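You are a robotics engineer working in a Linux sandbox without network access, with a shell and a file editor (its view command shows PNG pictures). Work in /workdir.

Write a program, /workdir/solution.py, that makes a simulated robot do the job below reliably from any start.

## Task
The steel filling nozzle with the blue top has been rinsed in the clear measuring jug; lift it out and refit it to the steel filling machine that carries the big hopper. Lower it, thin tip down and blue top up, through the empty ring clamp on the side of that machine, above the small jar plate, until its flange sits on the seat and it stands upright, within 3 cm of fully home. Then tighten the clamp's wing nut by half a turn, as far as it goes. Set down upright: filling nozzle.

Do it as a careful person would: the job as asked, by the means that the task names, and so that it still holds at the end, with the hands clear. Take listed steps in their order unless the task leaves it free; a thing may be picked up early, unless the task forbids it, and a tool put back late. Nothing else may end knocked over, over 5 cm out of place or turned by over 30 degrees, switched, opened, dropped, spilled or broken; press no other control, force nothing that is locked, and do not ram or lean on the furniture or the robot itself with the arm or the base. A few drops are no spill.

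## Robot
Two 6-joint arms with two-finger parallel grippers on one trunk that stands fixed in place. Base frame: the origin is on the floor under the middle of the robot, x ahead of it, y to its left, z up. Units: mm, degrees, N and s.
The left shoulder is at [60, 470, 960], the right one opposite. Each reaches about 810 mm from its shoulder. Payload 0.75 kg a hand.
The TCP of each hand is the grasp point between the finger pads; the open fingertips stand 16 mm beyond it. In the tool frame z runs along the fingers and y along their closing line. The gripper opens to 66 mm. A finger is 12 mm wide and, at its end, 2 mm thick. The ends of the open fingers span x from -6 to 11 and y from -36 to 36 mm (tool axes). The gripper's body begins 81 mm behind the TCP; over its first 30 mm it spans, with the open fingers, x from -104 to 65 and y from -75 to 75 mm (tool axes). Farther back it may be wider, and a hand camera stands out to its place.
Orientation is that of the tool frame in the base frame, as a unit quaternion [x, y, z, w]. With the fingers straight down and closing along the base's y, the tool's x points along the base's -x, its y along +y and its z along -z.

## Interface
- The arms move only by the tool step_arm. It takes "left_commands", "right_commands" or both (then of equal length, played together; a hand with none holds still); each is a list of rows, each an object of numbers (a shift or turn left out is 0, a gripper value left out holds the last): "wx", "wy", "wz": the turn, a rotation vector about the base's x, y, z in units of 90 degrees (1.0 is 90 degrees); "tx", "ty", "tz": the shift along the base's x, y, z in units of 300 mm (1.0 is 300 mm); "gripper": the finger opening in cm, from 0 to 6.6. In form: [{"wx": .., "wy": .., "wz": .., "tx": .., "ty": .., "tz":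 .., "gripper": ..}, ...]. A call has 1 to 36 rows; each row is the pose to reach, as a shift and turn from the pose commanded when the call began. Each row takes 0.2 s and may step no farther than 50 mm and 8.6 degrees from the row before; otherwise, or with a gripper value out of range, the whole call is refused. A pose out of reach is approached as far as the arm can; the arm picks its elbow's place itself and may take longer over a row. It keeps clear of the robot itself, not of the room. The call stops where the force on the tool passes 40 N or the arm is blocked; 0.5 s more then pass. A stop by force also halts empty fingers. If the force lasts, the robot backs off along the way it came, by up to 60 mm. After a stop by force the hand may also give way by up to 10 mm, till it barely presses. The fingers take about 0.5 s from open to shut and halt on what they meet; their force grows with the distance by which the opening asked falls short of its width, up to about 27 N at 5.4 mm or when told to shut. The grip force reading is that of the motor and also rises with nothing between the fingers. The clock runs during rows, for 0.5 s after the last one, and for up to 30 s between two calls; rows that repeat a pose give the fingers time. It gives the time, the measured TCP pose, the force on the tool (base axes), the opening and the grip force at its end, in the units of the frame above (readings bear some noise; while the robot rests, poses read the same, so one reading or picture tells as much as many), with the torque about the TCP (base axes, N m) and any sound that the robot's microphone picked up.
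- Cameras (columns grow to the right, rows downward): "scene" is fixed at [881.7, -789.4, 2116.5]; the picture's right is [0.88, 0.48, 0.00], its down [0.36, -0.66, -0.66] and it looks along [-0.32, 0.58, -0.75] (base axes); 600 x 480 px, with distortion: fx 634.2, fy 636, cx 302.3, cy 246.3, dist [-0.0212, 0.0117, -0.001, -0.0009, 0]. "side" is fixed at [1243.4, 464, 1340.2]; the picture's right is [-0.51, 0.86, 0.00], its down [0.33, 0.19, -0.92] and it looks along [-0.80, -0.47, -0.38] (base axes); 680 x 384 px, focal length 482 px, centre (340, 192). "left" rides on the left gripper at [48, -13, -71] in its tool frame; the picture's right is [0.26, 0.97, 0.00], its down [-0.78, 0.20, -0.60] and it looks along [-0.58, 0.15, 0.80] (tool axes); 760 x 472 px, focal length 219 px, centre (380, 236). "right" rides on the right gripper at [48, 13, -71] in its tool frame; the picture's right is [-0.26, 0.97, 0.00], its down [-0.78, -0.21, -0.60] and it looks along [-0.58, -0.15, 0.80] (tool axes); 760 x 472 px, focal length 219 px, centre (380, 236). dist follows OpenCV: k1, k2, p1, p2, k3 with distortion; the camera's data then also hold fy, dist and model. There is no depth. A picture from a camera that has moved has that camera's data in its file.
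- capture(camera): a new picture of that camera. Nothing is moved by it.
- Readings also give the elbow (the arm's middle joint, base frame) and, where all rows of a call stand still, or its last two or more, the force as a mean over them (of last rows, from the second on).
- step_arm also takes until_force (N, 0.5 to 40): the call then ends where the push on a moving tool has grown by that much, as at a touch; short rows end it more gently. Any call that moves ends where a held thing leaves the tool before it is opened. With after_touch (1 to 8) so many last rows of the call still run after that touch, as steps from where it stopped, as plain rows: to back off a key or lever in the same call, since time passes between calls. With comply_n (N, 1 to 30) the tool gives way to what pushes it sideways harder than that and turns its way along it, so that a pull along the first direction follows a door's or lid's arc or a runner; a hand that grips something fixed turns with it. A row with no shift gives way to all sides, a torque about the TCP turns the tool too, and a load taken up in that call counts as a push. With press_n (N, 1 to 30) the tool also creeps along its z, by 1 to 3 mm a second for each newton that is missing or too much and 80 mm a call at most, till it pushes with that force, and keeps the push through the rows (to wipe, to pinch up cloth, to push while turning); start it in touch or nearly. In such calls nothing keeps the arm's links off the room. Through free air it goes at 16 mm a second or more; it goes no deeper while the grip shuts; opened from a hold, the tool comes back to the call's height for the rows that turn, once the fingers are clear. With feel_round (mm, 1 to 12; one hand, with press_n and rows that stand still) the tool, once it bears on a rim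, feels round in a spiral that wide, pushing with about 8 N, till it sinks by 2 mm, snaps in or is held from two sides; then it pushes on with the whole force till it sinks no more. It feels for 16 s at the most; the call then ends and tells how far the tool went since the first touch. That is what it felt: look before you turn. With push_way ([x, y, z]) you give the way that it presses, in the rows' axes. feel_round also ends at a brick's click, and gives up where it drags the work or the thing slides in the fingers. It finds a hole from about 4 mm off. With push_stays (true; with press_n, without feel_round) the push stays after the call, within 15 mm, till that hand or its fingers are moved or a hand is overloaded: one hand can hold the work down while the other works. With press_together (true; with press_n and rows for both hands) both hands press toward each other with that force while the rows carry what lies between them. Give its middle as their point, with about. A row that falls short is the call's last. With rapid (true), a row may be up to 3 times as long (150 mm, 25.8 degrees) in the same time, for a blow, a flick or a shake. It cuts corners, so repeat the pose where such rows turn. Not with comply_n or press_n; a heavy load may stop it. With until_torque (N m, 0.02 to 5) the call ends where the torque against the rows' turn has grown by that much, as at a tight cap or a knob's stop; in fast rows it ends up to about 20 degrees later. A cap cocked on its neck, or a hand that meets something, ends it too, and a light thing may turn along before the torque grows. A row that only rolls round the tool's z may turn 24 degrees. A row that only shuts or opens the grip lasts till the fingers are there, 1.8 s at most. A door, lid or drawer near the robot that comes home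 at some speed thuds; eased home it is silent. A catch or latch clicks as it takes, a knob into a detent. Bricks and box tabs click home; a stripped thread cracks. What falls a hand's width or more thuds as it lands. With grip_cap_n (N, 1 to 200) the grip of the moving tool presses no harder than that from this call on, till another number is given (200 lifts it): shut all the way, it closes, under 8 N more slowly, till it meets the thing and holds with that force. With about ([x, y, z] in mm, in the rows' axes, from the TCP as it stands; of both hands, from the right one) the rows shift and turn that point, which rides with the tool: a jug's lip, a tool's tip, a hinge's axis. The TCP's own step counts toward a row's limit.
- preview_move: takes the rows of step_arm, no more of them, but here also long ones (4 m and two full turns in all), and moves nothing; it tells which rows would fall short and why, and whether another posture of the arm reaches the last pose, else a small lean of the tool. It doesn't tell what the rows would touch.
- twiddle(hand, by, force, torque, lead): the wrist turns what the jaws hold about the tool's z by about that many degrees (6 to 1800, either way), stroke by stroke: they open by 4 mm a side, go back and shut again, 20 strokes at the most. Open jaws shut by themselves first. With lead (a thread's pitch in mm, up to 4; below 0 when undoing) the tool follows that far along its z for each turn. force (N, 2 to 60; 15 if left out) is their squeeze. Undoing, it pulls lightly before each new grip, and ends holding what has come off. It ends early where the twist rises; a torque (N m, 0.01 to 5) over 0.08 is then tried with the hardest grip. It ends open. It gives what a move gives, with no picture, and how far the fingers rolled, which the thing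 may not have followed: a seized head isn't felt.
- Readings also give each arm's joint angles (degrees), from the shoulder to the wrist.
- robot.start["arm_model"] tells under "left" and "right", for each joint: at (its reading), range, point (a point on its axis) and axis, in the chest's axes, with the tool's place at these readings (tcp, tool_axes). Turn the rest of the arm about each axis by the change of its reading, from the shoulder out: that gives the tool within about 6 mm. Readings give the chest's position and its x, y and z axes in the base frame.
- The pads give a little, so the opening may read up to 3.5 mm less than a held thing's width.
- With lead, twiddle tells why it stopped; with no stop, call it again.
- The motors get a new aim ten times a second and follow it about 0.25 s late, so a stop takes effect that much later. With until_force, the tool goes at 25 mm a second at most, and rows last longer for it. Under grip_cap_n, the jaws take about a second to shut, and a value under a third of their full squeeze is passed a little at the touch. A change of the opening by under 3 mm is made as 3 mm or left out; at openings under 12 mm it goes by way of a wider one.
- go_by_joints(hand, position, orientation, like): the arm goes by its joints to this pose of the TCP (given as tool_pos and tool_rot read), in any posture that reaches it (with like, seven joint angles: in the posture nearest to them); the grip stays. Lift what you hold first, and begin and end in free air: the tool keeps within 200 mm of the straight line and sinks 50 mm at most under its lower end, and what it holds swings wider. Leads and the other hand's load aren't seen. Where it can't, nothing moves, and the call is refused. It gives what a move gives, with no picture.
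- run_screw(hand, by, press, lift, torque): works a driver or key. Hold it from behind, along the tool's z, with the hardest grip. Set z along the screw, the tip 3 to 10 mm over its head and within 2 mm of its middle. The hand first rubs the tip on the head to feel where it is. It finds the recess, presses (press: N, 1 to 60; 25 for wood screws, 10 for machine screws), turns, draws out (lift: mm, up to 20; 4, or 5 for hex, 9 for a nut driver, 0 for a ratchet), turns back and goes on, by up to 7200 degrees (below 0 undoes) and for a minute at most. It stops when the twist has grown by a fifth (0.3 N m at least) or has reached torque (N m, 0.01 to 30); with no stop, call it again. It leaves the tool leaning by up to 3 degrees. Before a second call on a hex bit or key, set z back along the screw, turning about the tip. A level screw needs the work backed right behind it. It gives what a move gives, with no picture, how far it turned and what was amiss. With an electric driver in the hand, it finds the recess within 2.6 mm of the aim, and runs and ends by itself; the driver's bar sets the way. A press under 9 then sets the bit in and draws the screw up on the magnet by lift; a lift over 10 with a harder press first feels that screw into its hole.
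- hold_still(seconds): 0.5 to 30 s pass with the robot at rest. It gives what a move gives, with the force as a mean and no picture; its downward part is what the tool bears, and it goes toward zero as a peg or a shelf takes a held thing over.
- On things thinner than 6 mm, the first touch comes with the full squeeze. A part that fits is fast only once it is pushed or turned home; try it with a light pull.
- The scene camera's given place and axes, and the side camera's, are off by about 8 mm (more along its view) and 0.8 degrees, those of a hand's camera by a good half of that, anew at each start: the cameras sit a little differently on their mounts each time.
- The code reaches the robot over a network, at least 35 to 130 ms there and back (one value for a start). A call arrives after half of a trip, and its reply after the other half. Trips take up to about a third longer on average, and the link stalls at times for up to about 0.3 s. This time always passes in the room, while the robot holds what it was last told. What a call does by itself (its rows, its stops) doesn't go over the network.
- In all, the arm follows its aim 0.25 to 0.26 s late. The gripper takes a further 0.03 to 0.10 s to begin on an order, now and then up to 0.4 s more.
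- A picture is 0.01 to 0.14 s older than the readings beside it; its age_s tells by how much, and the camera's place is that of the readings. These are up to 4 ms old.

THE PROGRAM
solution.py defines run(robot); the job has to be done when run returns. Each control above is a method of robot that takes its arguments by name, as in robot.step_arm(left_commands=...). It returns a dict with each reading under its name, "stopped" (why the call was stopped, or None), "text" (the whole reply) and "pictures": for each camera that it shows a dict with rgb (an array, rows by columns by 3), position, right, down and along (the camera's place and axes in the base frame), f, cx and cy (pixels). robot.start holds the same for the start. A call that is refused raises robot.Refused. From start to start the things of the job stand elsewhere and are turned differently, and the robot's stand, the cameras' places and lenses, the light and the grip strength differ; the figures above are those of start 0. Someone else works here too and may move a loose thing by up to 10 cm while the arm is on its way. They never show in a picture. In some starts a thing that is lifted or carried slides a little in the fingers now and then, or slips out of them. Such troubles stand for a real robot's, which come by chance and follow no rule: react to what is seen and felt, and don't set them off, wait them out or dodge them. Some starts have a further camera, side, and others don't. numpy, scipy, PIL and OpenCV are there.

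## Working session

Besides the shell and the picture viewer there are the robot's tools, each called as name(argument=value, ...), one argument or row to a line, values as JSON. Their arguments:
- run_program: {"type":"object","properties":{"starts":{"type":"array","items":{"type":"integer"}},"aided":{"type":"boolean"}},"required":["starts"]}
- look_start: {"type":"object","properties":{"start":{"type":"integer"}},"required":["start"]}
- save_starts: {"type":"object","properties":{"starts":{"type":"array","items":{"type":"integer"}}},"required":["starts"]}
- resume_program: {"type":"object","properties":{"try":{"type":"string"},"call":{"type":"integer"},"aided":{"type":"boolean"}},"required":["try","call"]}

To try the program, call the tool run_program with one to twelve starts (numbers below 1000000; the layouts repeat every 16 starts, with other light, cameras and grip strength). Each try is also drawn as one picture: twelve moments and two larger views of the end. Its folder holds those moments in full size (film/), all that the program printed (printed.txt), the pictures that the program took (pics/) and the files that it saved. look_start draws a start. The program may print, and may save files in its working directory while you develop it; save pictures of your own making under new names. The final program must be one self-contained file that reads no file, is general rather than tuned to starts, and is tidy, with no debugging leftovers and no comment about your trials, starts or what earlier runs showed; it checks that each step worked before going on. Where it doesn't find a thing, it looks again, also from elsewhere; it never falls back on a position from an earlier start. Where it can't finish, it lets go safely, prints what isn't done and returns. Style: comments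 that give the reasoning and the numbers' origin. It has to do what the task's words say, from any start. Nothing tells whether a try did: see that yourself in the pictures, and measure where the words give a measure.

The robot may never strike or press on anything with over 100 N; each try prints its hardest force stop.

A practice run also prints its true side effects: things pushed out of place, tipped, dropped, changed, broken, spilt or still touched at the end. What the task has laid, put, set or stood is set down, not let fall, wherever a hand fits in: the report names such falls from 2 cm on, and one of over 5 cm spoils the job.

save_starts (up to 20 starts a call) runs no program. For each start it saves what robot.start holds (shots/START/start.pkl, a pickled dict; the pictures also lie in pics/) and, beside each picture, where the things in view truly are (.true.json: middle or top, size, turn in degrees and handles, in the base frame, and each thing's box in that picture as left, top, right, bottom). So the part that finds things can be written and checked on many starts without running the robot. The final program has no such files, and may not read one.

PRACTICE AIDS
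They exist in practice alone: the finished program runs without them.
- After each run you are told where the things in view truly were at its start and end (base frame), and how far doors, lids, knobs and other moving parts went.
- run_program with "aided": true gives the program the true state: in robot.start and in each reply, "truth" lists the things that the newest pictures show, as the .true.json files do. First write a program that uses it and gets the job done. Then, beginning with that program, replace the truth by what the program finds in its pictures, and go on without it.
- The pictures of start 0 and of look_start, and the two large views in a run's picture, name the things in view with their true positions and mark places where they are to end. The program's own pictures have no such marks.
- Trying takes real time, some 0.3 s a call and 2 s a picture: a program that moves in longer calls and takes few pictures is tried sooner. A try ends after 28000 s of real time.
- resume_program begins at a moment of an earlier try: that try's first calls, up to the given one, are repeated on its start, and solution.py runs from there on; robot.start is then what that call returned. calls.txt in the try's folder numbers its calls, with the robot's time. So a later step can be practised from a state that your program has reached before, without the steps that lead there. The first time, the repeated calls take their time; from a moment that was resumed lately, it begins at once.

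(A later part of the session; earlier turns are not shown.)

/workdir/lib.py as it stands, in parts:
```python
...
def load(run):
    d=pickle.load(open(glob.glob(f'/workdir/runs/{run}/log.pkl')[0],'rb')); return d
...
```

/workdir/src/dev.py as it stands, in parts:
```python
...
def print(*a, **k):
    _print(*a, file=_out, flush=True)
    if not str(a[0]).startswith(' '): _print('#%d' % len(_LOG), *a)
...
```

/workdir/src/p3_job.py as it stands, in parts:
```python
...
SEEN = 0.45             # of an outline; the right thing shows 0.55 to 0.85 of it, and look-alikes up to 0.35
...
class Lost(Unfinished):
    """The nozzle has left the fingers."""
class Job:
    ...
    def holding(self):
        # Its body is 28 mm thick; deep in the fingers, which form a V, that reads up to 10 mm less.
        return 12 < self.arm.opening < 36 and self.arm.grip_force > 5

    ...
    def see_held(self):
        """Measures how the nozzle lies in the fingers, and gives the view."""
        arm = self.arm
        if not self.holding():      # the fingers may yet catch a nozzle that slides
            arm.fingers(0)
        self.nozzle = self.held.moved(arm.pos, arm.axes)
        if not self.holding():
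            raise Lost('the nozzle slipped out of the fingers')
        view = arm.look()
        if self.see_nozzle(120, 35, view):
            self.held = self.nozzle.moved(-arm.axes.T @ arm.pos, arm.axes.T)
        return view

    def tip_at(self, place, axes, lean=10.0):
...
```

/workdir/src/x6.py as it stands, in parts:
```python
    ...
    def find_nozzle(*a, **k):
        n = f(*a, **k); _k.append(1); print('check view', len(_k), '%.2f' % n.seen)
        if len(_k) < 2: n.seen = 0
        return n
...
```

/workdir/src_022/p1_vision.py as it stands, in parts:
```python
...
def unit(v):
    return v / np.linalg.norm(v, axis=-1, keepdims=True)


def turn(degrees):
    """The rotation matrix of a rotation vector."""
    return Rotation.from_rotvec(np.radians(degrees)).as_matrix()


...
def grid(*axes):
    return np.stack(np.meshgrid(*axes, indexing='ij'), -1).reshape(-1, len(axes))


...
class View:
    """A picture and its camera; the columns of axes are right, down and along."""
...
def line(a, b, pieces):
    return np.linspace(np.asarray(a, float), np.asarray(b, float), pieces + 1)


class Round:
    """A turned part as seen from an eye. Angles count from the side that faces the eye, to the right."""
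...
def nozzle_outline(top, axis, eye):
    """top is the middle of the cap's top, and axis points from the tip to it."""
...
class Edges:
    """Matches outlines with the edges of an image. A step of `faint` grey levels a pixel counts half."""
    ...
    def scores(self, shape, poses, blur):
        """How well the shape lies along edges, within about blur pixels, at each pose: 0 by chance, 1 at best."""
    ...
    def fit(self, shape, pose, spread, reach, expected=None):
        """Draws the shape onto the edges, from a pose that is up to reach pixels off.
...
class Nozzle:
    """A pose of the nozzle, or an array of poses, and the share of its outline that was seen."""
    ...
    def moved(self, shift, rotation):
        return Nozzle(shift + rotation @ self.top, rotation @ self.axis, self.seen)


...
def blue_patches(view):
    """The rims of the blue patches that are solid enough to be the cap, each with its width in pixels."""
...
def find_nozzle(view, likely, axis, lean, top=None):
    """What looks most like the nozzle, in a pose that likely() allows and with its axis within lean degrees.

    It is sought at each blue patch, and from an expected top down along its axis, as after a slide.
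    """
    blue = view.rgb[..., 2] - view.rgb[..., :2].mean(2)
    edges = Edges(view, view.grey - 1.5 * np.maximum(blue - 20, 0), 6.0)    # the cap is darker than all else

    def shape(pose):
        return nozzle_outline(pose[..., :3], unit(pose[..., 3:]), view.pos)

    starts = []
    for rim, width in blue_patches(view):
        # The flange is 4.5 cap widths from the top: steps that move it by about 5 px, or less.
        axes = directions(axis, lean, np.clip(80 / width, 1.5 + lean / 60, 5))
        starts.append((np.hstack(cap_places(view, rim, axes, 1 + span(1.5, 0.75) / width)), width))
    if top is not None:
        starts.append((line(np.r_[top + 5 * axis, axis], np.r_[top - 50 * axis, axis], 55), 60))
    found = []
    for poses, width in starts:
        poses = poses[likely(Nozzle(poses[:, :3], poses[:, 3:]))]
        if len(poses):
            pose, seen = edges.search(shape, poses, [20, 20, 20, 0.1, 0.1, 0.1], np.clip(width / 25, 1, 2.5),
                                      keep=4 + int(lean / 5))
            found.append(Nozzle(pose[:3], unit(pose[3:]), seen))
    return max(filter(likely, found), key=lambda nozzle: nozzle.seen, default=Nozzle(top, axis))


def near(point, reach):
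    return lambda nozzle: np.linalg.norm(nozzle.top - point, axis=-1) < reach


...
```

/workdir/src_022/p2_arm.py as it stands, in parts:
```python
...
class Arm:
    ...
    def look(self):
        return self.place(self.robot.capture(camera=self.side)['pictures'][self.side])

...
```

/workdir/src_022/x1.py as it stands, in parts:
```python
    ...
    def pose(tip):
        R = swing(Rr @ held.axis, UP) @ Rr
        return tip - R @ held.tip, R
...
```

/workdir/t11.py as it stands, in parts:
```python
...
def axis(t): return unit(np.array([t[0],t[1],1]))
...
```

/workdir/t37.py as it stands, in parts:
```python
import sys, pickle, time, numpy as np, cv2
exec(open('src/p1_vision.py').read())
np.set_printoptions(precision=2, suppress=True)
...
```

run_program(
  starts=[8,3,4,11,15],
  aided=true,
)

```text
start 8: the program ran to its end; ended at 105 s after 67 calls; force stops 0; side effects: none; picture: runs/024_start8/film.png
truly, at the start (base frame, mm): wide filling nozzle middle [475.0, -17.0, 968.0], turned -90.0 degrees; nozzle holder top [750.0, 320.0, 918.0], turned -90.0 degrees; clamp wing nut middle [724.0, 272.0, 1023.0], turned to 180.0 degrees (shut 0.0, open 180.0); lotion jug middle [475.0, -32.0, 920.0], turned -90.0 degrees
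truly, at the end (base frame, mm): wide filling nozzle middle [749.0, 320.0, 1044.0], turned -86.0 degrees; nozzle holder top [750.0, 320.0, 918.0], turned -90.0 degrees; clamp wing nut middle [723.0, 272.0, 1023.0], turned to -0.0 degrees (shut 0.0, open 180.0); nozzle clamp middle [732.0, 310.0, 1024.0], turned to 0.2 degrees (shut 0.0, open 40.0); rear clamp half middle [768.0, 310.0, 1024.0], turned to 0.2 degrees (shut 0.0, open 40.0); hopper lid middle [850.0, 475.0, 1282.0], turned -90.0 degrees; fill button middle [675.0, 480.0, 951.0], slid to -0.0 (shut 0.0, open 3.0); dose dial middle [675.0, 610.0, 955.0], turned to 120.0 degrees (shut 0.0, open 120.0); purge cup middle [850.0, 210.0, 876.0], turned -90.0 degrees; fine filling nozzle middle [1005.0, 410.0, 974.0], turned -90.0 degrees
truly, parts that move: clamp wing nut turns from 0 (shut) to 180 (open) degrees: 180 at the start, -0 to 180 on the way, -0 at the end; nozzle clamp turns from 0 (shut) to 40 (open) degrees: 0 at the start, 0 to 0.4 on the way, 0.2 at the end; rear clamp half turns from 0 (shut) to 40 (open) degrees: 0 at the start, 0 to 0.4 on the way, 0.2 at the end; fill button slides from 0 (shut) to 3 (open) mm: -0 at the start, -0 to -0 on the way, -0 at the end; dose dial turns from 0 (shut) to 120 (open) degrees: 120 at the start, 120 to 120 on the way, 120 at the end; seals drawer slides from 0 (shut) to 340 (open) mm: 0 at the start, 0 to 0 on the way, 0 at the end; near outer rail knob turns from 0 (shut) to 180 (open) degrees: 0 at the start, 0 to 0 on the way, 0 at the end; filler piston slides from 0 (shut) to 40 (open) mm: -0 at the start, -0 to -0 on the way, -0 at the end
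#16 slid [2.1 0.1 2.3] 0.1 deg tip [463.5 -17.5 850.2]
#28 insert with held [ 44.4   0.1 -23. ] [-0.2 -1. ] w 21.5
#62 stroke from #49 (180, np.True_)
#64 check view 1 0.74
#67 check view 2 0.83
#67 Done: the nozzle stands in the ring clamp, and the wing nut is at its stop.
#67 calls 67 real 89 s

start 3: the program ran to its end; ended at 137 s after 88 calls; force stops 0; side effects: none; picture: runs/024_start3/film.png
truly, at the start (base frame, mm): wide filling nozzle middle [314.0, -80.0, 968.0], turned -90.0 degrees; nozzle holder top [650.0, 120.0, 918.0], turned -90.0 degrees; clamp wing nut middle [624.0, 72.0, 1023.0], turned to 180.0 degrees (shut 0.0, open 180.0); jar cap middle [545.0, -475.0, 886.0], turned -50.0 degrees; fill button middle [575.0, 280.0, 951.0], slid to -0.0 (shut 0.0, open 3.0); nozzle clamp middle [633.0, 110.0, 1024.0], turned to 0.0 degrees (shut 0.0, open 40.0); jar cap middle [555.0, -390.0, 886.0], turned -90.0 degrees; lotion jug middle [314.0, -95.0, 920.0], turned -90.0 degrees; filled cream jar middle [545.0, -475.0, 868.0], turned -50.0 degrees; filled cream jar middle [555.0, -390.0, 868.0], turned -90.0 degrees; rear clamp half middle [667.0, 110.0, 1024.0], turned to 0.0 degrees (shut 0.0, open 40.0); dose dial middle [575.0, 410.0, 955.0], turned to 120.0 degrees (shut 0.0, open 120.0); jar puck middle [580.0, -625.0, 892.0], turned -87.0 degrees; open cream jar middle [560.0, -275.0, 868.0], turned -15.0 degrees
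truly, at the end (base frame, mm): wide filling nozzle middle [649.0, 120.0, 1044.0], turned -96.0 degrees; nozzle holder top [650.0, 120.0, 918.0], turned -90.0 degrees; clamp wing nut middle [624.0, 72.0, 1023.0], turned to -0.0 degrees (shut 0.0, open 180.0); nozzle clamp middle [633.0, 110.0, 1024.0], turned to 0.0 degrees (shut 0.0, open 40.0); rear clamp half middle [667.0, 110.0, 1024.0], turned to 0.0 degrees (shut 0.0, open 40.0); hopper lid middle [750.0, 275.0, 1282.0], turned -90.0 degrees; fill button middle [575.0, 280.0, 951.0], slid to -0.0 (shut 0.0, open 3.0); dose dial middle [575.0, 410.0, 955.0], turned to 120.0 degrees (shut 0.0, open 120.0); jar cap middle [545.0, -475.0, 886.0], turned -50.0 degrees; jar cap middle [555.0, -390.0, 886.0], turned -90.0 degrees; purge cup middle [750.0, 10.0, 876.0], turned -90.0 degrees; filled cream jar middle [545.0, -475.0, 868.0], turned -50.0 degrees; fine filling nozzle middle [905.0, 210.0, 974.0], turned -90.0 degrees; filled cream jar middle [555.0, -390.0, 868.0], turned -90.0 degrees; lotion jug middle [314.0, -95.0, 920.0], turned -90.0 degrees; jar puck middle [580.0, -625.0, 892.0], turned -87.0 degrees
truly, parts that move: clamp wing nut turns from 0 (shut) to 180 (open) degrees: 180 at the start, -0 to 180 on the way, -0 at the end; fill button slides from 0 (shut) to 3 (open) mm: -0 at the start, -0 to -0 on the way, -0 at the end; nozzle clamp turns from 0 (shut) to 40 (open) degrees: 0 at the start, 0 to 0.4 on the way, 0 at the end; rear clamp half turns from 0 (shut) to 40 (open) degrees: 0 at the start, 0 to 0.4 on the way, 0 at the end; dose dial turns from 0 (shut) to 120 (open) degrees: 120 at the start, 120 to 120 on the way, 120 at the end; filler piston slides from 0 (shut) to 40 (open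) mm: -0 at the start, -0 to -0 on the way, -0 at the end; seals drawer slides from 0 (shut) to 340 (open) mm: 0 at the start, 0 to 0 on the way, 0 at the end
#16 slid [1.8 2.5 2. ] 0.7 deg tip [306.3 -78.1 850. ]
#18 slid [-0.3  0.2 -3.3] 1.2 deg tip [305.6 -77.9 862. ]
#28 insert with held [ 40.9   2.3 -25.2] [ 1.  -1.5] w 20.7
#38 lower_to from #36 CAUGHT [-1.   0.4 -1.4]
#48 lower_to from #46 CAUGHT [-2.3 -0.5 -1. ]
#83 stroke from #67 (180, np.True_)
#85 check view 1 0.76
#88 check view 2 0.81
#88 Done: the nozzle stands in the ring clamp, and the wing nut is at its stop.
#88 calls 88 real 119 s

start 4: the program ran to its end; ended at 180 s after 122 calls; force stops 0; side effects: nozzle wide tipped; lotion jug tipped; spilled 97 ml or g; lotion jug was pushed out of place; filler gasket was pushed out of place; something was spilt; picture: runs/024_start4/film.png
truly, at the start (base frame, mm): wide filling nozzle middle [375.0, -198.0, 968.0], turned -90.0 degrees; nozzle holder top [650.0, -80.0, 918.0], turned -90.0 degrees; clamp wing nut middle [624.0, -128.0, 1023.0], turned to 180.0 degrees (shut 0.0, open 180.0); lotion jug middle [375.0, -213.0, 920.0], turned -90.0 degrees; filler power switch middle [575.0, 340.0, 955.0], turned to 90.0 degrees (shut 0.0, open 90.0); nozzle clamp middle [633.0, -90.0, 1024.0], turned to 0.0 degrees (shut 0.0, open 40.0); rear clamp half middle [667.0, -90.0, 1024.0], turned to 0.0 degrees (shut 0.0, open 40.0); dose dial middle [575.0, 210.0, 955.0], turned to 120.0 degrees (shut 0.0, open 120.0); fill button middle [575.0, 80.0, 951.0], slid to -0.0 (shut 0.0, open 3.0); open cream jar middle [545.0, -390.0, 868.0], turned -40.0 degrees; seals drawer middle [402.0, -270.0, 738.0], slid to 0.0 (shut 0.0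, open 340.0)
truly, at the end (base frame, mm): wide filling nozzle middle [529.0, -223.0, 875.0], turned -98.0 degrees; nozzle holder top [650.0, -80.0, 918.0], turned -90.0 degrees; clamp wing nut middle [619.0, -126.0, 1023.0], turned to 180.0 degrees (shut 0.0, open 180.0); lotion jug middle [468.0, -227.0, 899.0], turned -97.0 degrees; filler power switch middle [575.0, 340.0, 955.0], turned to 90.0 degrees (shut 0.0, open 90.0); used PTFE gasket middle [485.0, -212.0, 858.0], turned -100.0 degrees; nozzle clamp middle [630.0, -89.0, 1024.0], turned to 3.4 degrees (shut 0.0, open 40.0); dose dial middle [575.0, 210.0, 955.0], turned to 120.0 degrees (shut 0.0, open 120.0); rear clamp half middle [670.0, -89.0, 1024.0], turned to 3.4 degrees (shut 0.0, open 40.0)
truly, parts that move: clamp wing nut turns from 0 (shut) to 180 (open) degrees: 180 at the start, 180 to 180 on the way, 180 at the end; filler power switch turns from 0 (shut) to 90 (open) degrees: 90 at the start, 90 to 90 on the way, 90 at the end; nozzle clamp turns from 0 (shut) to 40 (open) degrees: 0 at the start, 0 to 3.4 on the way, 3.4 at the end; rear clamp half turns from 0 (shut) to 40 (open) degrees: 0 at the start, 0 to 3.4 on the way, 3.4 at the end; dose dial turns from 0 (shut) to 120 (open) degrees: 120 at the start, 120 to 120 on the way, 120 at the end; fill button slides from 0 (shut) to 3 (open) mm: -0 at the start, -0 to -0 on the way, -0 at the end; seals drawer slides from 0 (shut) to 340 (open) mm: 0 at the start, 0 to 0 on the way, 0 at the end; filler piston slides from 0 (shut) to 40 (open) mm: -0 at the start, -0 to -0 on the way, -0 at the end
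#19 slid [-14.1  -0.4  -0.2] 0.9 deg tip [ 379.3 -198.7  856. ]
#21 stand from #19 lean 0.7
#25 slid [-1.  -2.6 -2.1] 0.6 deg tip [ 379.7 -195.4  853.2]
#25 slide_grip from #21 held [ 35.1  -0.8 -27.7] [-0.7  1.4] lean 0.3
#29 slid [-4.1  0.2 -3.5] 1.4 deg tip [ 379.9 -198.8  879.1]
#37 insert with held [ 31.3  -0.4 -33.1] [-0.5 -0.9] w 17.2
#47 lower_to from #45 CAUGHT [ 2.9  1.9 -4.1]
#57 lower_to from #55 CAUGHT [  2.5   1.9 -35.2]
#61 nozzle not seen
#63 nozzle not seen
#65 nozzle not seen
#65 lower_to from #63 CAUGHT [ 0.  -1.6 -0.2]
#67 nozzle not seen
#69 nozzle not seen
#73 nozzle not seen
#75 nozzle not seen
#75 lower_to from #73 CAUGHT [-0.9 -0.6  1.8]
#77 nozzle not seen
#79 nozzle not seen
#81 nozzle not seen
#83 nozzle not seen
#83 lower_to from #81 CAUGHT [-0.2  2.4  2.1]
#85 nozzle not seen
#87 nozzle not seen
#90 nozzle not seen
#92 nozzle not seen
#92 lower_to from #90 CAUGHT [ 0.1 -1.3  1.3]
#94 nozzle not seen
#96 nozzle not seen
#98 nozzle not seen
#100 nozzle not seen
#100 lower_to from #98 CAUGHT [-0.6 -1.6  1.6]
#102 nozzle not seen
#104 nozzle not seen
#107 nozzle not seen
#109 nozzle not seen
#109 lower_to from #107 CAUGHT [1.2 1.8 1.5]
#110 nozzle not seen
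#114 nozzle not seen
#116 nozzle not seen
#118 nozzle not seen
#118 stand from #116 lean 8.1
#122 Not done: the nozzle is not refitted and the wing nut is not tightened (the tip does not enter the seat).
#122 calls 122 real 208 s

start 11: the program ran to its end; ended at 111 s after 75 calls; force stops 0; side effects: none; picture: runs/024_start11/film.png
truly, at the start (base frame, mm): wide filling nozzle middle [375.0, 118.0, 968.0], turned -90.0 degrees; nozzle holder top [650.0, 220.0, 918.0], turned -90.0 degrees; clamp wing nut middle [624.0, 172.0, 1023.0], turned to 180.0 degrees (shut 0.0, open 180.0); lotion jug middle [375.0, 103.0, 920.0], turned -90.0 degrees; jar cap middle [545.0, -375.0, 886.0], turned -50.0 degrees; nozzle clamp middle [633.0, 210.0, 1024.0], turned to 0.0 degrees (shut 0.0, open 40.0); fill button middle [575.0, 380.0, 951.0], slid to -0.0 (shut 0.0, open 3.0); filled cream jar middle [545.0, -375.0, 868.0], turned -50.0 degrees; jar puck middle [580.0, -525.0, 892.0], turned -87.0 degrees; jar cap middle [555.0, -290.0, 886.0], turned -90.0 degrees; rear clamp half middle [667.0, 210.0, 1024.0], turned to 0.0 degrees (shut 0.0, open 40.0); filled cream jar middle [555.0, -290.0, 868.0], turned -90.0 degrees; packing drawer middle [402.0, -530.0, 738.0], slid to 0.0 (shut 0.0, open 340.0)
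truly, at the end (base frame, mm): wide filling nozzle middle [650.0, 219.0, 1044.0], turned -86.0 degrees; nozzle holder top [650.0, 220.0, 918.0], turned -90.0 degrees; clamp wing nut middle [624.0, 172.0, 1023.0], turned to -0.0 degrees (shut 0.0, open 180.0); nozzle clamp middle [633.0, 210.0, 1024.0], turned to -0.0 degrees (shut 0.0, open 40.0); rear clamp half middle [667.0, 210.0, 1024.0], turned to -0.0 degrees (shut 0.0, open 40.0); hopper lid middle [750.0, 375.0, 1282.0], turned -90.0 degrees; fill button middle [575.0, 380.0, 951.0], slid to -0.0 (shut 0.0, open 3.0); lotion jug middle [375.0, 103.0, 920.0], turned -90.0 degrees; jar cap middle [545.0, -375.0, 886.0], turned -50.0 degrees; dose dial middle [575.0, 510.0, 955.0], turned to 120.0 degrees (shut 0.0, open 120.0); purge cup middle [750.0, 110.0, 876.0], turned -90.0 degrees; filled cream jar middle [545.0, -375.0, 868.0], turned -50.0 degrees; jar puck middle [580.0, -525.0, 892.0], turned -87.0 degrees; fine filling nozzle middle [905.0, 310.0, 974.0], turned -90.0 degrees; jar cap middle [555.0, -290.0, 886.0], turned -90.0 degrees; filled cream jar middle [555.0, -290.0, 868.0], turned -90.0 degrees
truly, parts that move: clamp wing nut turns from 0 (shut) to 180 (open) degrees: 180 at the start, -0 to 180 on the way, -0 at the end; nozzle clamp turns from 0 (shut) to 40 (open) degrees: 0 at the start, 0 to 0.1 on the way, -0 at the end; fill button slides from 0 (shut) to 3 (open) mm: -0 at the start, -0 to -0 on the way, -0 at the end; rear clamp half turns from 0 (shut) to 40 (open) degrees: 0 at the start, 0 to 0.1 on the way, -0 at the end; packing drawer slides from 0 (shut) to 340 (open) mm: 0 at the start, 0 to 0 on the way, 0 at the end; dose dial turns from 0 (shut) to 120 (open) degrees: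 120 at the start, 120 to 120 on the way, 120 at the end; filler piston slides from 0 (shut) to 40 (open) mm: -0 at the start, -0 to -0 on the way, -0 at the end
#17 slid [0.9 2.7 1.3] 1.1 deg tip [372.4 119.  850.8]
#29 insert with held [ 40.1   1.2 -23.1] [0.6 0.3] w 20.5
#39 lower_to from #37 CAUGHT [-1.7 -2.2 -6.7]
#70 stroke from #57 (180, np.True_)
#72 check view 1 0.74
#75 check view 2 0.79
#75 Done: the nozzle stands in the ring clamp, and the wing nut is at its stop.
#75 calls 75 real 98 s

start 15: the program ran to its end; ended at 100 s after 67 calls; force stops 0; side effects: none; picture: runs/024_start15/film.png
truly, at the start (base frame, mm): wide filling nozzle middle [375.0, -622.0, 968.0], turned -90.0 degrees; nozzle holder top [650.0, -480.0, 918.0], turned -90.0 degrees; clamp wing nut middle [624.0, -528.0, 1023.0], turned to 180.0 degrees (shut 0.0, open 180.0); fill button middle [575.0, -320.0, 951.0], slid to -0.0 (shut 0.0, open 3.0); dose dial middle [575.0, -190.0, 955.0], turned to 120.0 degrees (shut 0.0, open 120.0); nozzle clamp middle [633.0, -490.0, 1024.0], turned to 0.0 degrees (shut 0.0, open 40.0); lotion jug middle [375.0, -637.0, 920.0], turned -90.0 degrees; filler power switch middle [575.0, -60.0, 955.0], turned to 90.0 degrees (shut 0.0, open 90.0); rear clamp half middle [667.0, -490.0, 1024.0], turned to 0.0 degrees (shut 0.0, open 40.0)
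truly, at the end (base frame, mm): wide filling nozzle middle [650.0, -482.0, 1044.0], turned -80.0 degrees; nozzle holder top [650.0, -480.0, 918.0], turned -90.0 degrees; clamp wing nut middle [624.0, -528.0, 1023.0], turned to -0.0 degrees (shut 0.0, open 180.0); nozzle clamp middle [633.0, -490.0, 1024.0], turned to -0.0 degrees (shut 0.0, open 40.0); rear clamp half middle [667.0, -490.0, 1024.0], turned to -0.0 degrees (shut 0.0, open 40.0); hopper lid middle [750.0, -325.0, 1282.0], turned -90.0 degrees; fill button middle [575.0, -320.0, 951.0], slid to -0.0 (shut 0.0, open 3.0); lotion jug middle [375.0, -637.0, 920.0], turned -90.0 degrees; purge cup middle [750.0, -590.0, 876.0], turned -90.0 degrees; dose dial middle [575.0, -190.0, 955.0], turned to 120.0 degrees (shut 0.0, open 120.0); fine filling nozzle middle [905.0, -390.0, 974.0], turned -90.0 degrees; open cream jar middle [545.0, -790.0, 868.0], turned -40.0 degrees
truly, parts that move: clamp wing nut turns from 0 (shut) to 180 (open) degrees: 180 at the start, -0 to 180 on the way, -0 at the end; fill button slides from 0 (shut) to 3 (open) mm: -0 at the start, -0 to -0 on the way, -0 at the end; dose dial turns from 0 (shut) to 120 (open) degrees: 120 at the start, 120 to 120 on the way, 120 at the end; nozzle clamp turns from 0 (shut) to 40 (open) degrees: 0 at the start, 0 to 0.3 on the way, -0 at the end; filler power switch turns from 0 (shut) to 90 (open) degrees: 90 at the start, 90 to 90 on the way, 90 at the end; rear clamp half turns from 0 (shut) to 40 (open) degrees: 0 at the start, 0 to 0.3 on the way, -0 at the end; seals drawer slides from 0 (shut) to 340 (open) mm: 0 at the start, 0 to 0 on the way, 0 at the end; filler piston slides from 0 (shut) to 40 (open) mm: -0 at the start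, -0 to -0 on the way, -0 at the end
#28 insert with held [ 39.8  -0.4 -27. ] [ 0.1 -1. ] w 20.2
#62 stroke from #49 (180, np.True_)
#64 check view 1 0.77
#67 check view 2 0.80
#67 Done: the nozzle stands in the ring clamp, and the wing nut is at its stop.
#67 calls 67 real 87 s
```

```bash
cd /workdir
python3 - <<'E'
import cv2, numpy as np
f=['runs/022_start5/fit_026.jpg','runs/022_start5/fit_032.jpg','runs/024_start4/fit_057.jpg','runs/024_start4/fit_061.jpg']
ims=[cv2.resize(cv2.imread(x),(760,472),interpolation=cv2.INTER_AREA) for x in f]
cv2.imwrite('v/a.png',np.vstack([np.hstack(ims[:2]),np.hstack(ims[2:])]))
E
grep -A3 -E "#(24|26|28|30|32|34) look" runs/022_start5/dev.txt | grep -E "look|nozzle|ring" | cut -c1-150
```

```text
  #24 look derr [-0.  0.  0. -0. -0. -0.  0. -0. -0.]
     nozzle [ 373.6  -81.2 1219. ] [-0.6  0.9] 0.63 lean range 5
     nozzle [ 405.3  -87.4 1217.3] [16.1 -2.3] 0.30 lean range 35
  #26 look derr [ 0.  -0.  -0.   0.1  0.  -0.  -0.1  0.   0. ]
     nozzle [ 364.9  -79.  1258.3] [-3.5  0.3] 0.33 lean range 5
     nozzle [ 407.1  -89.8 1266.2] [-13.9   3.6] 0.29 lean range 35
nozzle not seen
  #28 look derr [-0. -0. -0. -0.  0. -0. -0. -0.  0.]
     nozzle [ 578.2  218.6 1290.7] [ 1.1 -0.6] 0.65 lean range 5
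      truth [646.0, 218.0, 1170.0] tilt 0 [1054.0, 1286.0] [('clamp ', 180.0), ('nozzle', 0.0)]
  #30 look derr [-0.1 -0.  -0.   0.  -0.   0.  -0.   0.   0. ]
     nozzle [ 643.2  220.2 1288.4] [-0.4  0. ] 0.69 lean range 5
     ring [ 647.8  221.5 1023.3] vs guess [ 1.4  0.1 -0.1] 0.74
  #32 look derr [ 0.   0.   0.   0.   0.   0.1  0.   0.  -0. ]
     nozzle [ 646.4  222.1 1266.8] [-0.3  1.5] 0.36 lean range 5
     nozzle [ 734.4  225.5 1280.4] [-25.2   5.2] 0.33 lean range 35
nozzle not seen
  #34 look derr [ 0.  0.  0. -0.  0. -0.  0. -0. -0.]
     nozzle [ 648.4  219.8 1258. ] [0.7 0.4] 0.67 lean range 5
     ring [ 647.9  221.4 1023.3] vs guess [0.1 0.3 1. ] 0.70
```

View /workdir/v/a.png

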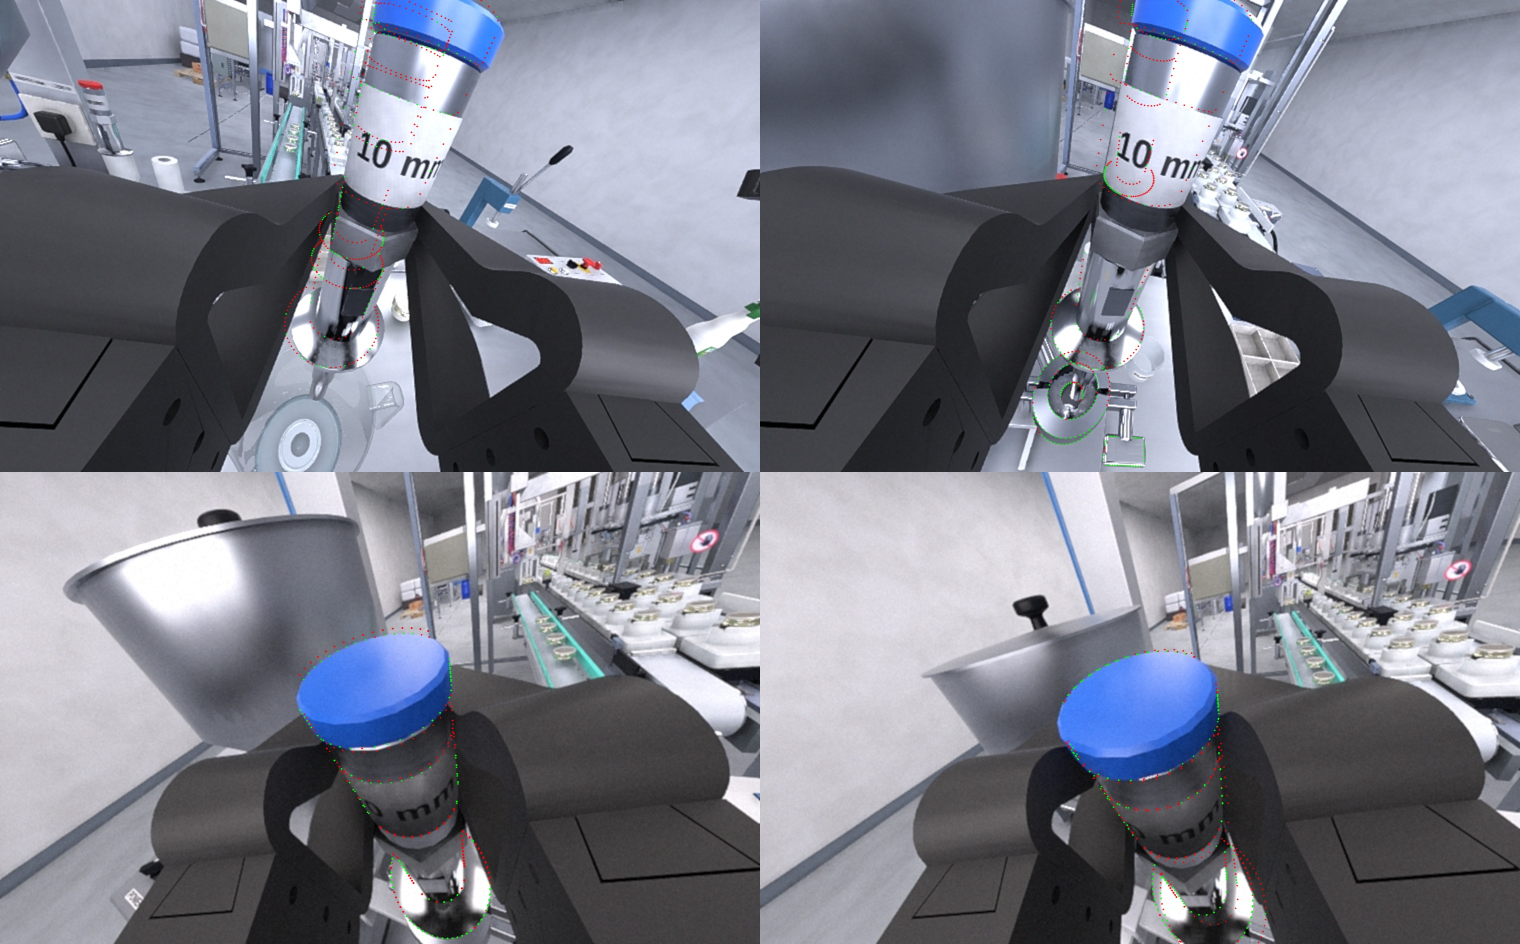

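```bash
cd /workdir && cat t35.py t36.py; grep -c "nozzle not seen" runs/01[89]*/dev.txt runs/02*/dev.txt | grep -v ":0"
```

```text
"""collects nozzle-fit calls (view + arguments as in the run) for offline tests"""
from lib import *
import re
out=[]
for run in sorted(glob.glob('/workdir/runs/01[67]_*')):
    run=run.split('/')[-1]; txt=open(f'/workdir/runs/{run}/dev.txt').read()
    fits={}; cur=None; w=66; ws={}
    for l in txt.split('\n'):
        m=re.search(r' w([\d.]+)/',l)
        if m: w=float(m.group(1))
        m=re.match(r'  #(\d+) look',l)
        if m: cur=int(m.group(1)); ws[cur]=w
        m=re.match(r'     nozzle \[(.*?)\] \[(.*?)\] ([\d.]+)',l)
        if m and cur: fits.setdefault(cur,[]).append((np.array(m.group(1).split(),float),np.radians(np.array(m.group(2).split(),float)),float(m.group(3))))
    held=None
    for call,v,tool,tr in views(run):
        if call not in fits: continue
        top,a,seen=max(fits[call],key=lambda f:f[2]); n=Nozzle(top,np.r_[a,np.sqrt(1-a@a)],seen)
        if ws[call]<36 and held is not None:
            v.rgb=v.rgb.astype(np.uint8); v.grey=None
            out.append((run,call,v.__dict__,tool,held.moved(*tool).__dict__,n.__dict__,tr.get('wide filling nozzle')))
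        if seen>.45: held=n.moved(-tool[1].T@tool[0],tool[1].T)
pickle.dump(out,open('held.pkl','wb')); print(len(out))
from lib import *
D=pickle.load(open('held.pkl','rb'))
def mk(d):
    v=View.__new__(View); v.__dict__.update(d); v.rgb=v.rgb.astype(np.float32); v.grey=cv2.cvtColor(v.rgb,cv2.COLOR_RGB2GRAY); return v
Y=[]
for run,call,d,tool,exp,got,tr in D:
    g=Nozzle(**got); h=g.moved(-tool[1].T@tool[0],tool[1].T)
    if g.seen>.58: Y.append((h.top[1],np.degrees(h.axis[1])))
    else: print(run,call,'%.2f'%g.seen,h.top,np.degrees(h.axis[1:]),'lean %.0f'%g.lean,'true',tr and tr['tilt'])
print(np.percentile(Y,[0,5,50,95,100],axis=0))
runs/018_start23/dev.txt:1
runs/021_start14/dev.txt:1
runs/022_start5/dev.txt:2
runs/024_start4/dev.txt:27
```

```bash
cd /workdir && sed -i "s#runs/01\[67\]_\*#runs/0[12][0-9]_*#; s#for run in sorted(glob.glob(\(.*\))):#for run in [r for r in sorted(glob.glob(\1)) if r.split('/')[-1]>='018']:#" t35.py && time python3 t35.py && cat > t38.py <<'E'
"""held fits from a disturbed expectation: how often does the fit find the pose that the best fit has?"""
from lib import *
D=pickle.load(open('held.pkl','rb'))
def mk(d):
    v=View.__new__(View); v.__dict__.update(d); v.rgb=v.rgb.astype(np.float32); v.grey=cv2.cvtColor(v.rgb,cv2.COLOR_RGB2GRAY); return v
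if __name__=='__main__':
  for run,call,d,tool,exp,got,tr in D:
    if (run,call) not in (('022_start5',26),('022_start5',32),('018_start23',24),('022_start5',28)): continue
    v=mk(d); e=Nozzle(**exp); blue = v.rgb[..., 2] - v.rgb[..., :2].mean(2)
    edges = Edges(v, v.grey - 1.5 * np.maximum(blue - 20, 0), 6.0)
    shape=lambda pose: nozzle_outline(pose[..., :3], unit(pose[..., 3:]), v.pos)
    print(run,call,'exp',e.top,np.degrees(e.axis[:2]),[(r.min(0),r.max(0)) for r,w in blue_patches(v) if w>30])
    for reach in (3,6,10,14):
        p,s=edges.fit(shape,np.r_[e.top,e.axis],[20,20,20,.1,.1,.1],reach); print('   ',reach,p[:3],np.degrees(unit(p[3:])[:2]),'%.2f'%s)
    poses=line(np.r_[e.top + 5 * e.axis, e.axis], np.r_[e.top - 50 * e.axis, e.axis], 55); print((edges.scores(shape,poses,2.4)*100).round())
E
python3 t38.py
```

```text
575
018_start23 24 exp [ 481.6  -43.7 1218.3] [-0.1  0.1] [(array([484,  51], dtype=int32), array([522,  96], dtype=int32)), (array([400,  19], dtype=int32), array([477,  84], dtype=int32))]
    3 [ 481.7  -43.9 1218.3] [-0.1  0. ] 0.65
    6 [ 481.7  -43.8 1218.3] [-0.1  0. ] 0.65
    10 [ 481.6  -43.8 1218.3] [-0.1  0.1] 0.65
    14 [ 481.5  -43.7 1218.3] [-0.2  0.1] 0.65
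[12. 15. 17. 21. 28. 44. 33. 22. 20. 18. 15. 12.  8.  4. 10. 13. 13. 15. 14. 12. 11. 11.  8.  5.  4.  2.  4.  5.  6.  4.  3.  2.  3.  3.  2.  1.  1.  2.  4.  4.  3.  1. -0. -1. -0.  1.  3.  5.  7.
  8.  6.  3.  2.  3.  5.  7.]
022_start5 26 exp [ 366.3  -81.  1258. ] [-1.9  0.9] [(array([463,  20], dtype=int32), array([503,  67], dtype=int32)), (array([374,   0], dtype=int32), array([447,  47], dtype=int32))]
    3 [ 366.2  -81.2 1258.1] [-2.   0.8] 0.62
    6 [ 366.9  -82.2 1258.1] [-1.7  0.3] 0.70
    10 [ 366.9  -82.2 1258. ] [-1.7  0.3] 0.70
    14 [ 368.2  -82.6 1257.5] [-1.1  0.2] 0.63
[12. 15. 17. 20. 27. 37. 31. 22. 22. 20. 18. 15.  7.  5. 10. 14. 13. 14. 12. 11. 11. 10.  6.  1.  0.  2.  3.  2.  0. -1. -0.  1.  2.  2.  2.  3.  4.  5.  6.  4.  3.  2.  2.  2.  2.  3.  4.  7.  9.
  9.  6.  3.  3.  4.  5.  5.]
022_start5 28 exp [ 576.   219.9 1291.4] [ 0.2 -0.1] [(array([458,  15], dtype=int32), array([502,  68], dtype=int32)), (array([372,   0], dtype=int32), array([432,  41], dtype=int32))]
    3 [ 576.8  218.8 1291.4] [ 0.6 -0.5] 0.69
    6 [ 576.8  218.8 1291.4] [ 0.6 -0.5] 0.69
    10 [ 576.9  218.8 1291.4] [ 0.6 -0.5] 0.69
    14 [ 578.3  218.3 1290.7] [ 1.2 -0.8] 0.66
[11. 14. 17. 21. 26. 35. 30. 21. 19. 18. 15. 12.  5.  2.  6. 10.  9.  9.  8.  5.  4.  3. -1. -5. -5. -2. -1. -1. -2. -4. -4. -3. -0.  1.  1.  2.  3.  3.  4.  2.  1.  0. -1. -1. -1.  0.  1.  4.  6.
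  6.  2.  0.  1.  3.  5.  7.]
022_start5 32 exp [ 646.8  218.8 1266.8] [0.3 0.4] [(array([457,  14], dtype=int32), array([501,  67], dtype=int32)), (array([372,   0], dtype=int32), array([433,  42], dtype=int32))]
    3 [ 646.9  218.8 1266.8] [0.3 0.4] 0.69
    6 [ 646.9  218.8 1266.7] [0.3 0.4] 0.70
    10 [ 646.9  218.8 1266.7] [0.3 0.4] 0.70
    14 [ 648.3  218.3 1266. ] [0.9 0.1] 0.67
[13. 14. 17. 21. 27. 37. 34. 23. 20. 17. 14. 10.  3.  1.  2.  7.  6.  8.  7.  4.  3.  4. -0. -4. -4. -1.  0.  1. -0. -2. -4. -3. -1.  2.  3.  4.  5.  6.  7.  7.  6.  5.  3.  2.  3.  3.  5.  6.  9.
 10.  7.  3.  2.  3.  5.  7.]
real	0m4.483s
user	0m1.701s
sys	0m2.620s
```

```bash
cd /workdir && cat > t39.py <<'E'
"""held fits after a made-up slide: is the true pose found again?"""
from t38 import *
rng=np.random.default_rng(1); bad=[]; n=0; t=time.time()
for k,(run,call,d,tool,exp,got,tr) in enumerate(D):
    if k%2!=int(sys.argv[1]): continue
    g=Nozzle(**got); v=mk(d); h=g.moved(-tool[1].T@tool[0],tool[1].T)
    if g.seen<.55 or h.top[2]<-19: continue
    R=turn([0,rng.uniform(-1,4),0]); e=Nozzle(R@h.top+[rng.uniform(0,30)*(k%4<2)+rng.uniform(0,6),rng.normal(0,.7),rng.uniform(-1,10)],R@h.axis).moved(*tool)
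    f=find_nozzle(v,near(e.top,60),e.axis,5,e.top)
    if f.seen<SEEN+.2:
        o=find_nozzle(v,near(e.top,120),e.axis,35)
        if o.seen>max(f.seen,SEEN)+.05: f=o
    n+=1; err=np.linalg.norm(f.tip-g.tip)
    if f.seen<SEEN or err>2: bad.append(1); print(run,call,'%.2f (%.2f) tip err %.1f'%(f.seen,g.seen,err),h.top)
print(len(bad),'of',n,'%.0f s'%(time.time()-t))
E
(python3 t39.py 0 > /tmp/a0 & python3 t39.py 1 > /tmp/a1; wait); cat /tmp/a0 /tmp/a1 | cut -c1-100
```

```text
018_start20 18 0.44 (0.65) tip err 16.5 [ 3.7 -0.6 -7.7]
018_start20 30 0.45 (0.64) tip err 15.7 [ 22.8  -0.3 -16.1]
022_start5 24 0.36 (0.63) tip err 10.8 [58.4  2.  -2.2]
022_start5 40 0.47 (0.68) tip err 7.3 [58.   2.8  1.4]
022_start5 44 0.40 (0.60) tip err 3.0 [58.   1.7  2.7]
5 of 214 44 s
018_start20 20 0.44 (0.66) tip err 15.4 [ 3.7 -0.6 -7.7]
022_start5 30 0.37 (0.69) tip err 15.6 [58.5  3.1 -1.4]
022_start5 42 0.44 (0.61) tip err 7.6 [57.9  2.2  1.7]
3 of 213 41 s
```

```bash
cd /workdir && python3 - <<'E'
p='src/p1_vision.py'; s=open(p).read()
def rep(a,b):
    global s
    assert s.count(a)==1,(s.count(a),a); s=s.replace(a,b)
rep('''    It is sought at each blue patch, and from an expected top down along its axis, as after a slide.
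''','''    It is sought at each blue patch, and round an expected top: a slide in the fingers takes it down along its
    axis, and toward the camera.
''')
rep('''        starts.append((line(np.r_[top + 5 * axis, axis], np.r_[top - 50 * axis, axis], 55), 60))
''','''        toward = Round(top, axis, view.pos).frame[0]
        ways = np.array([np.r_[-axis, 0, 0, 0], np.r_[toward, 0, 0, 0], np.r_[0, 0, 0, np.radians(toward)]])
        starts.append((np.r_[top, axis] + grid(range(-5, 50), range(-2, 15, 2), [0, 2, 4]) @ ways, 60))
''')
open(p,'w').write(s)
p='src/p3_job.py'; s=open(p).read()
rep('''        self.nozzle = self.held.moved(arm.pos, arm.axes)
        if not self.holding():
            raise Lost('the nozzle slipped out of the fingers')
        view = arm.look()
''','''        view = arm.look()
        self.nozzle = self.held.moved(arm.pos, arm.axes)
        if not self.holding():
            raise Lost('the nozzle slipped out of the fingers')
''')
open(p,'w').write(s)
E
(python3 t39.py 0 > /tmp/a0 & python3 t39.py 1 > /tmp/a1; wait); cat /tmp/a0 /tmp/a1 | cut -c1-100
```

```text
018_start20 18 0.44 (0.65) tip err 16.5 [ 3.7 -0.6 -7.7]
022_start5 40 0.43 (0.68) tip err 8.1 [58.   2.8  1.4]
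2 of 214 51 s
018_start20 20 0.44 (0.66) tip err 15.4 [ 3.7 -0.6 -7.7]
022_start5 42 0.44 (0.61) tip err 8.8 [57.9  2.2  1.7]
2 of 213 51 s
```

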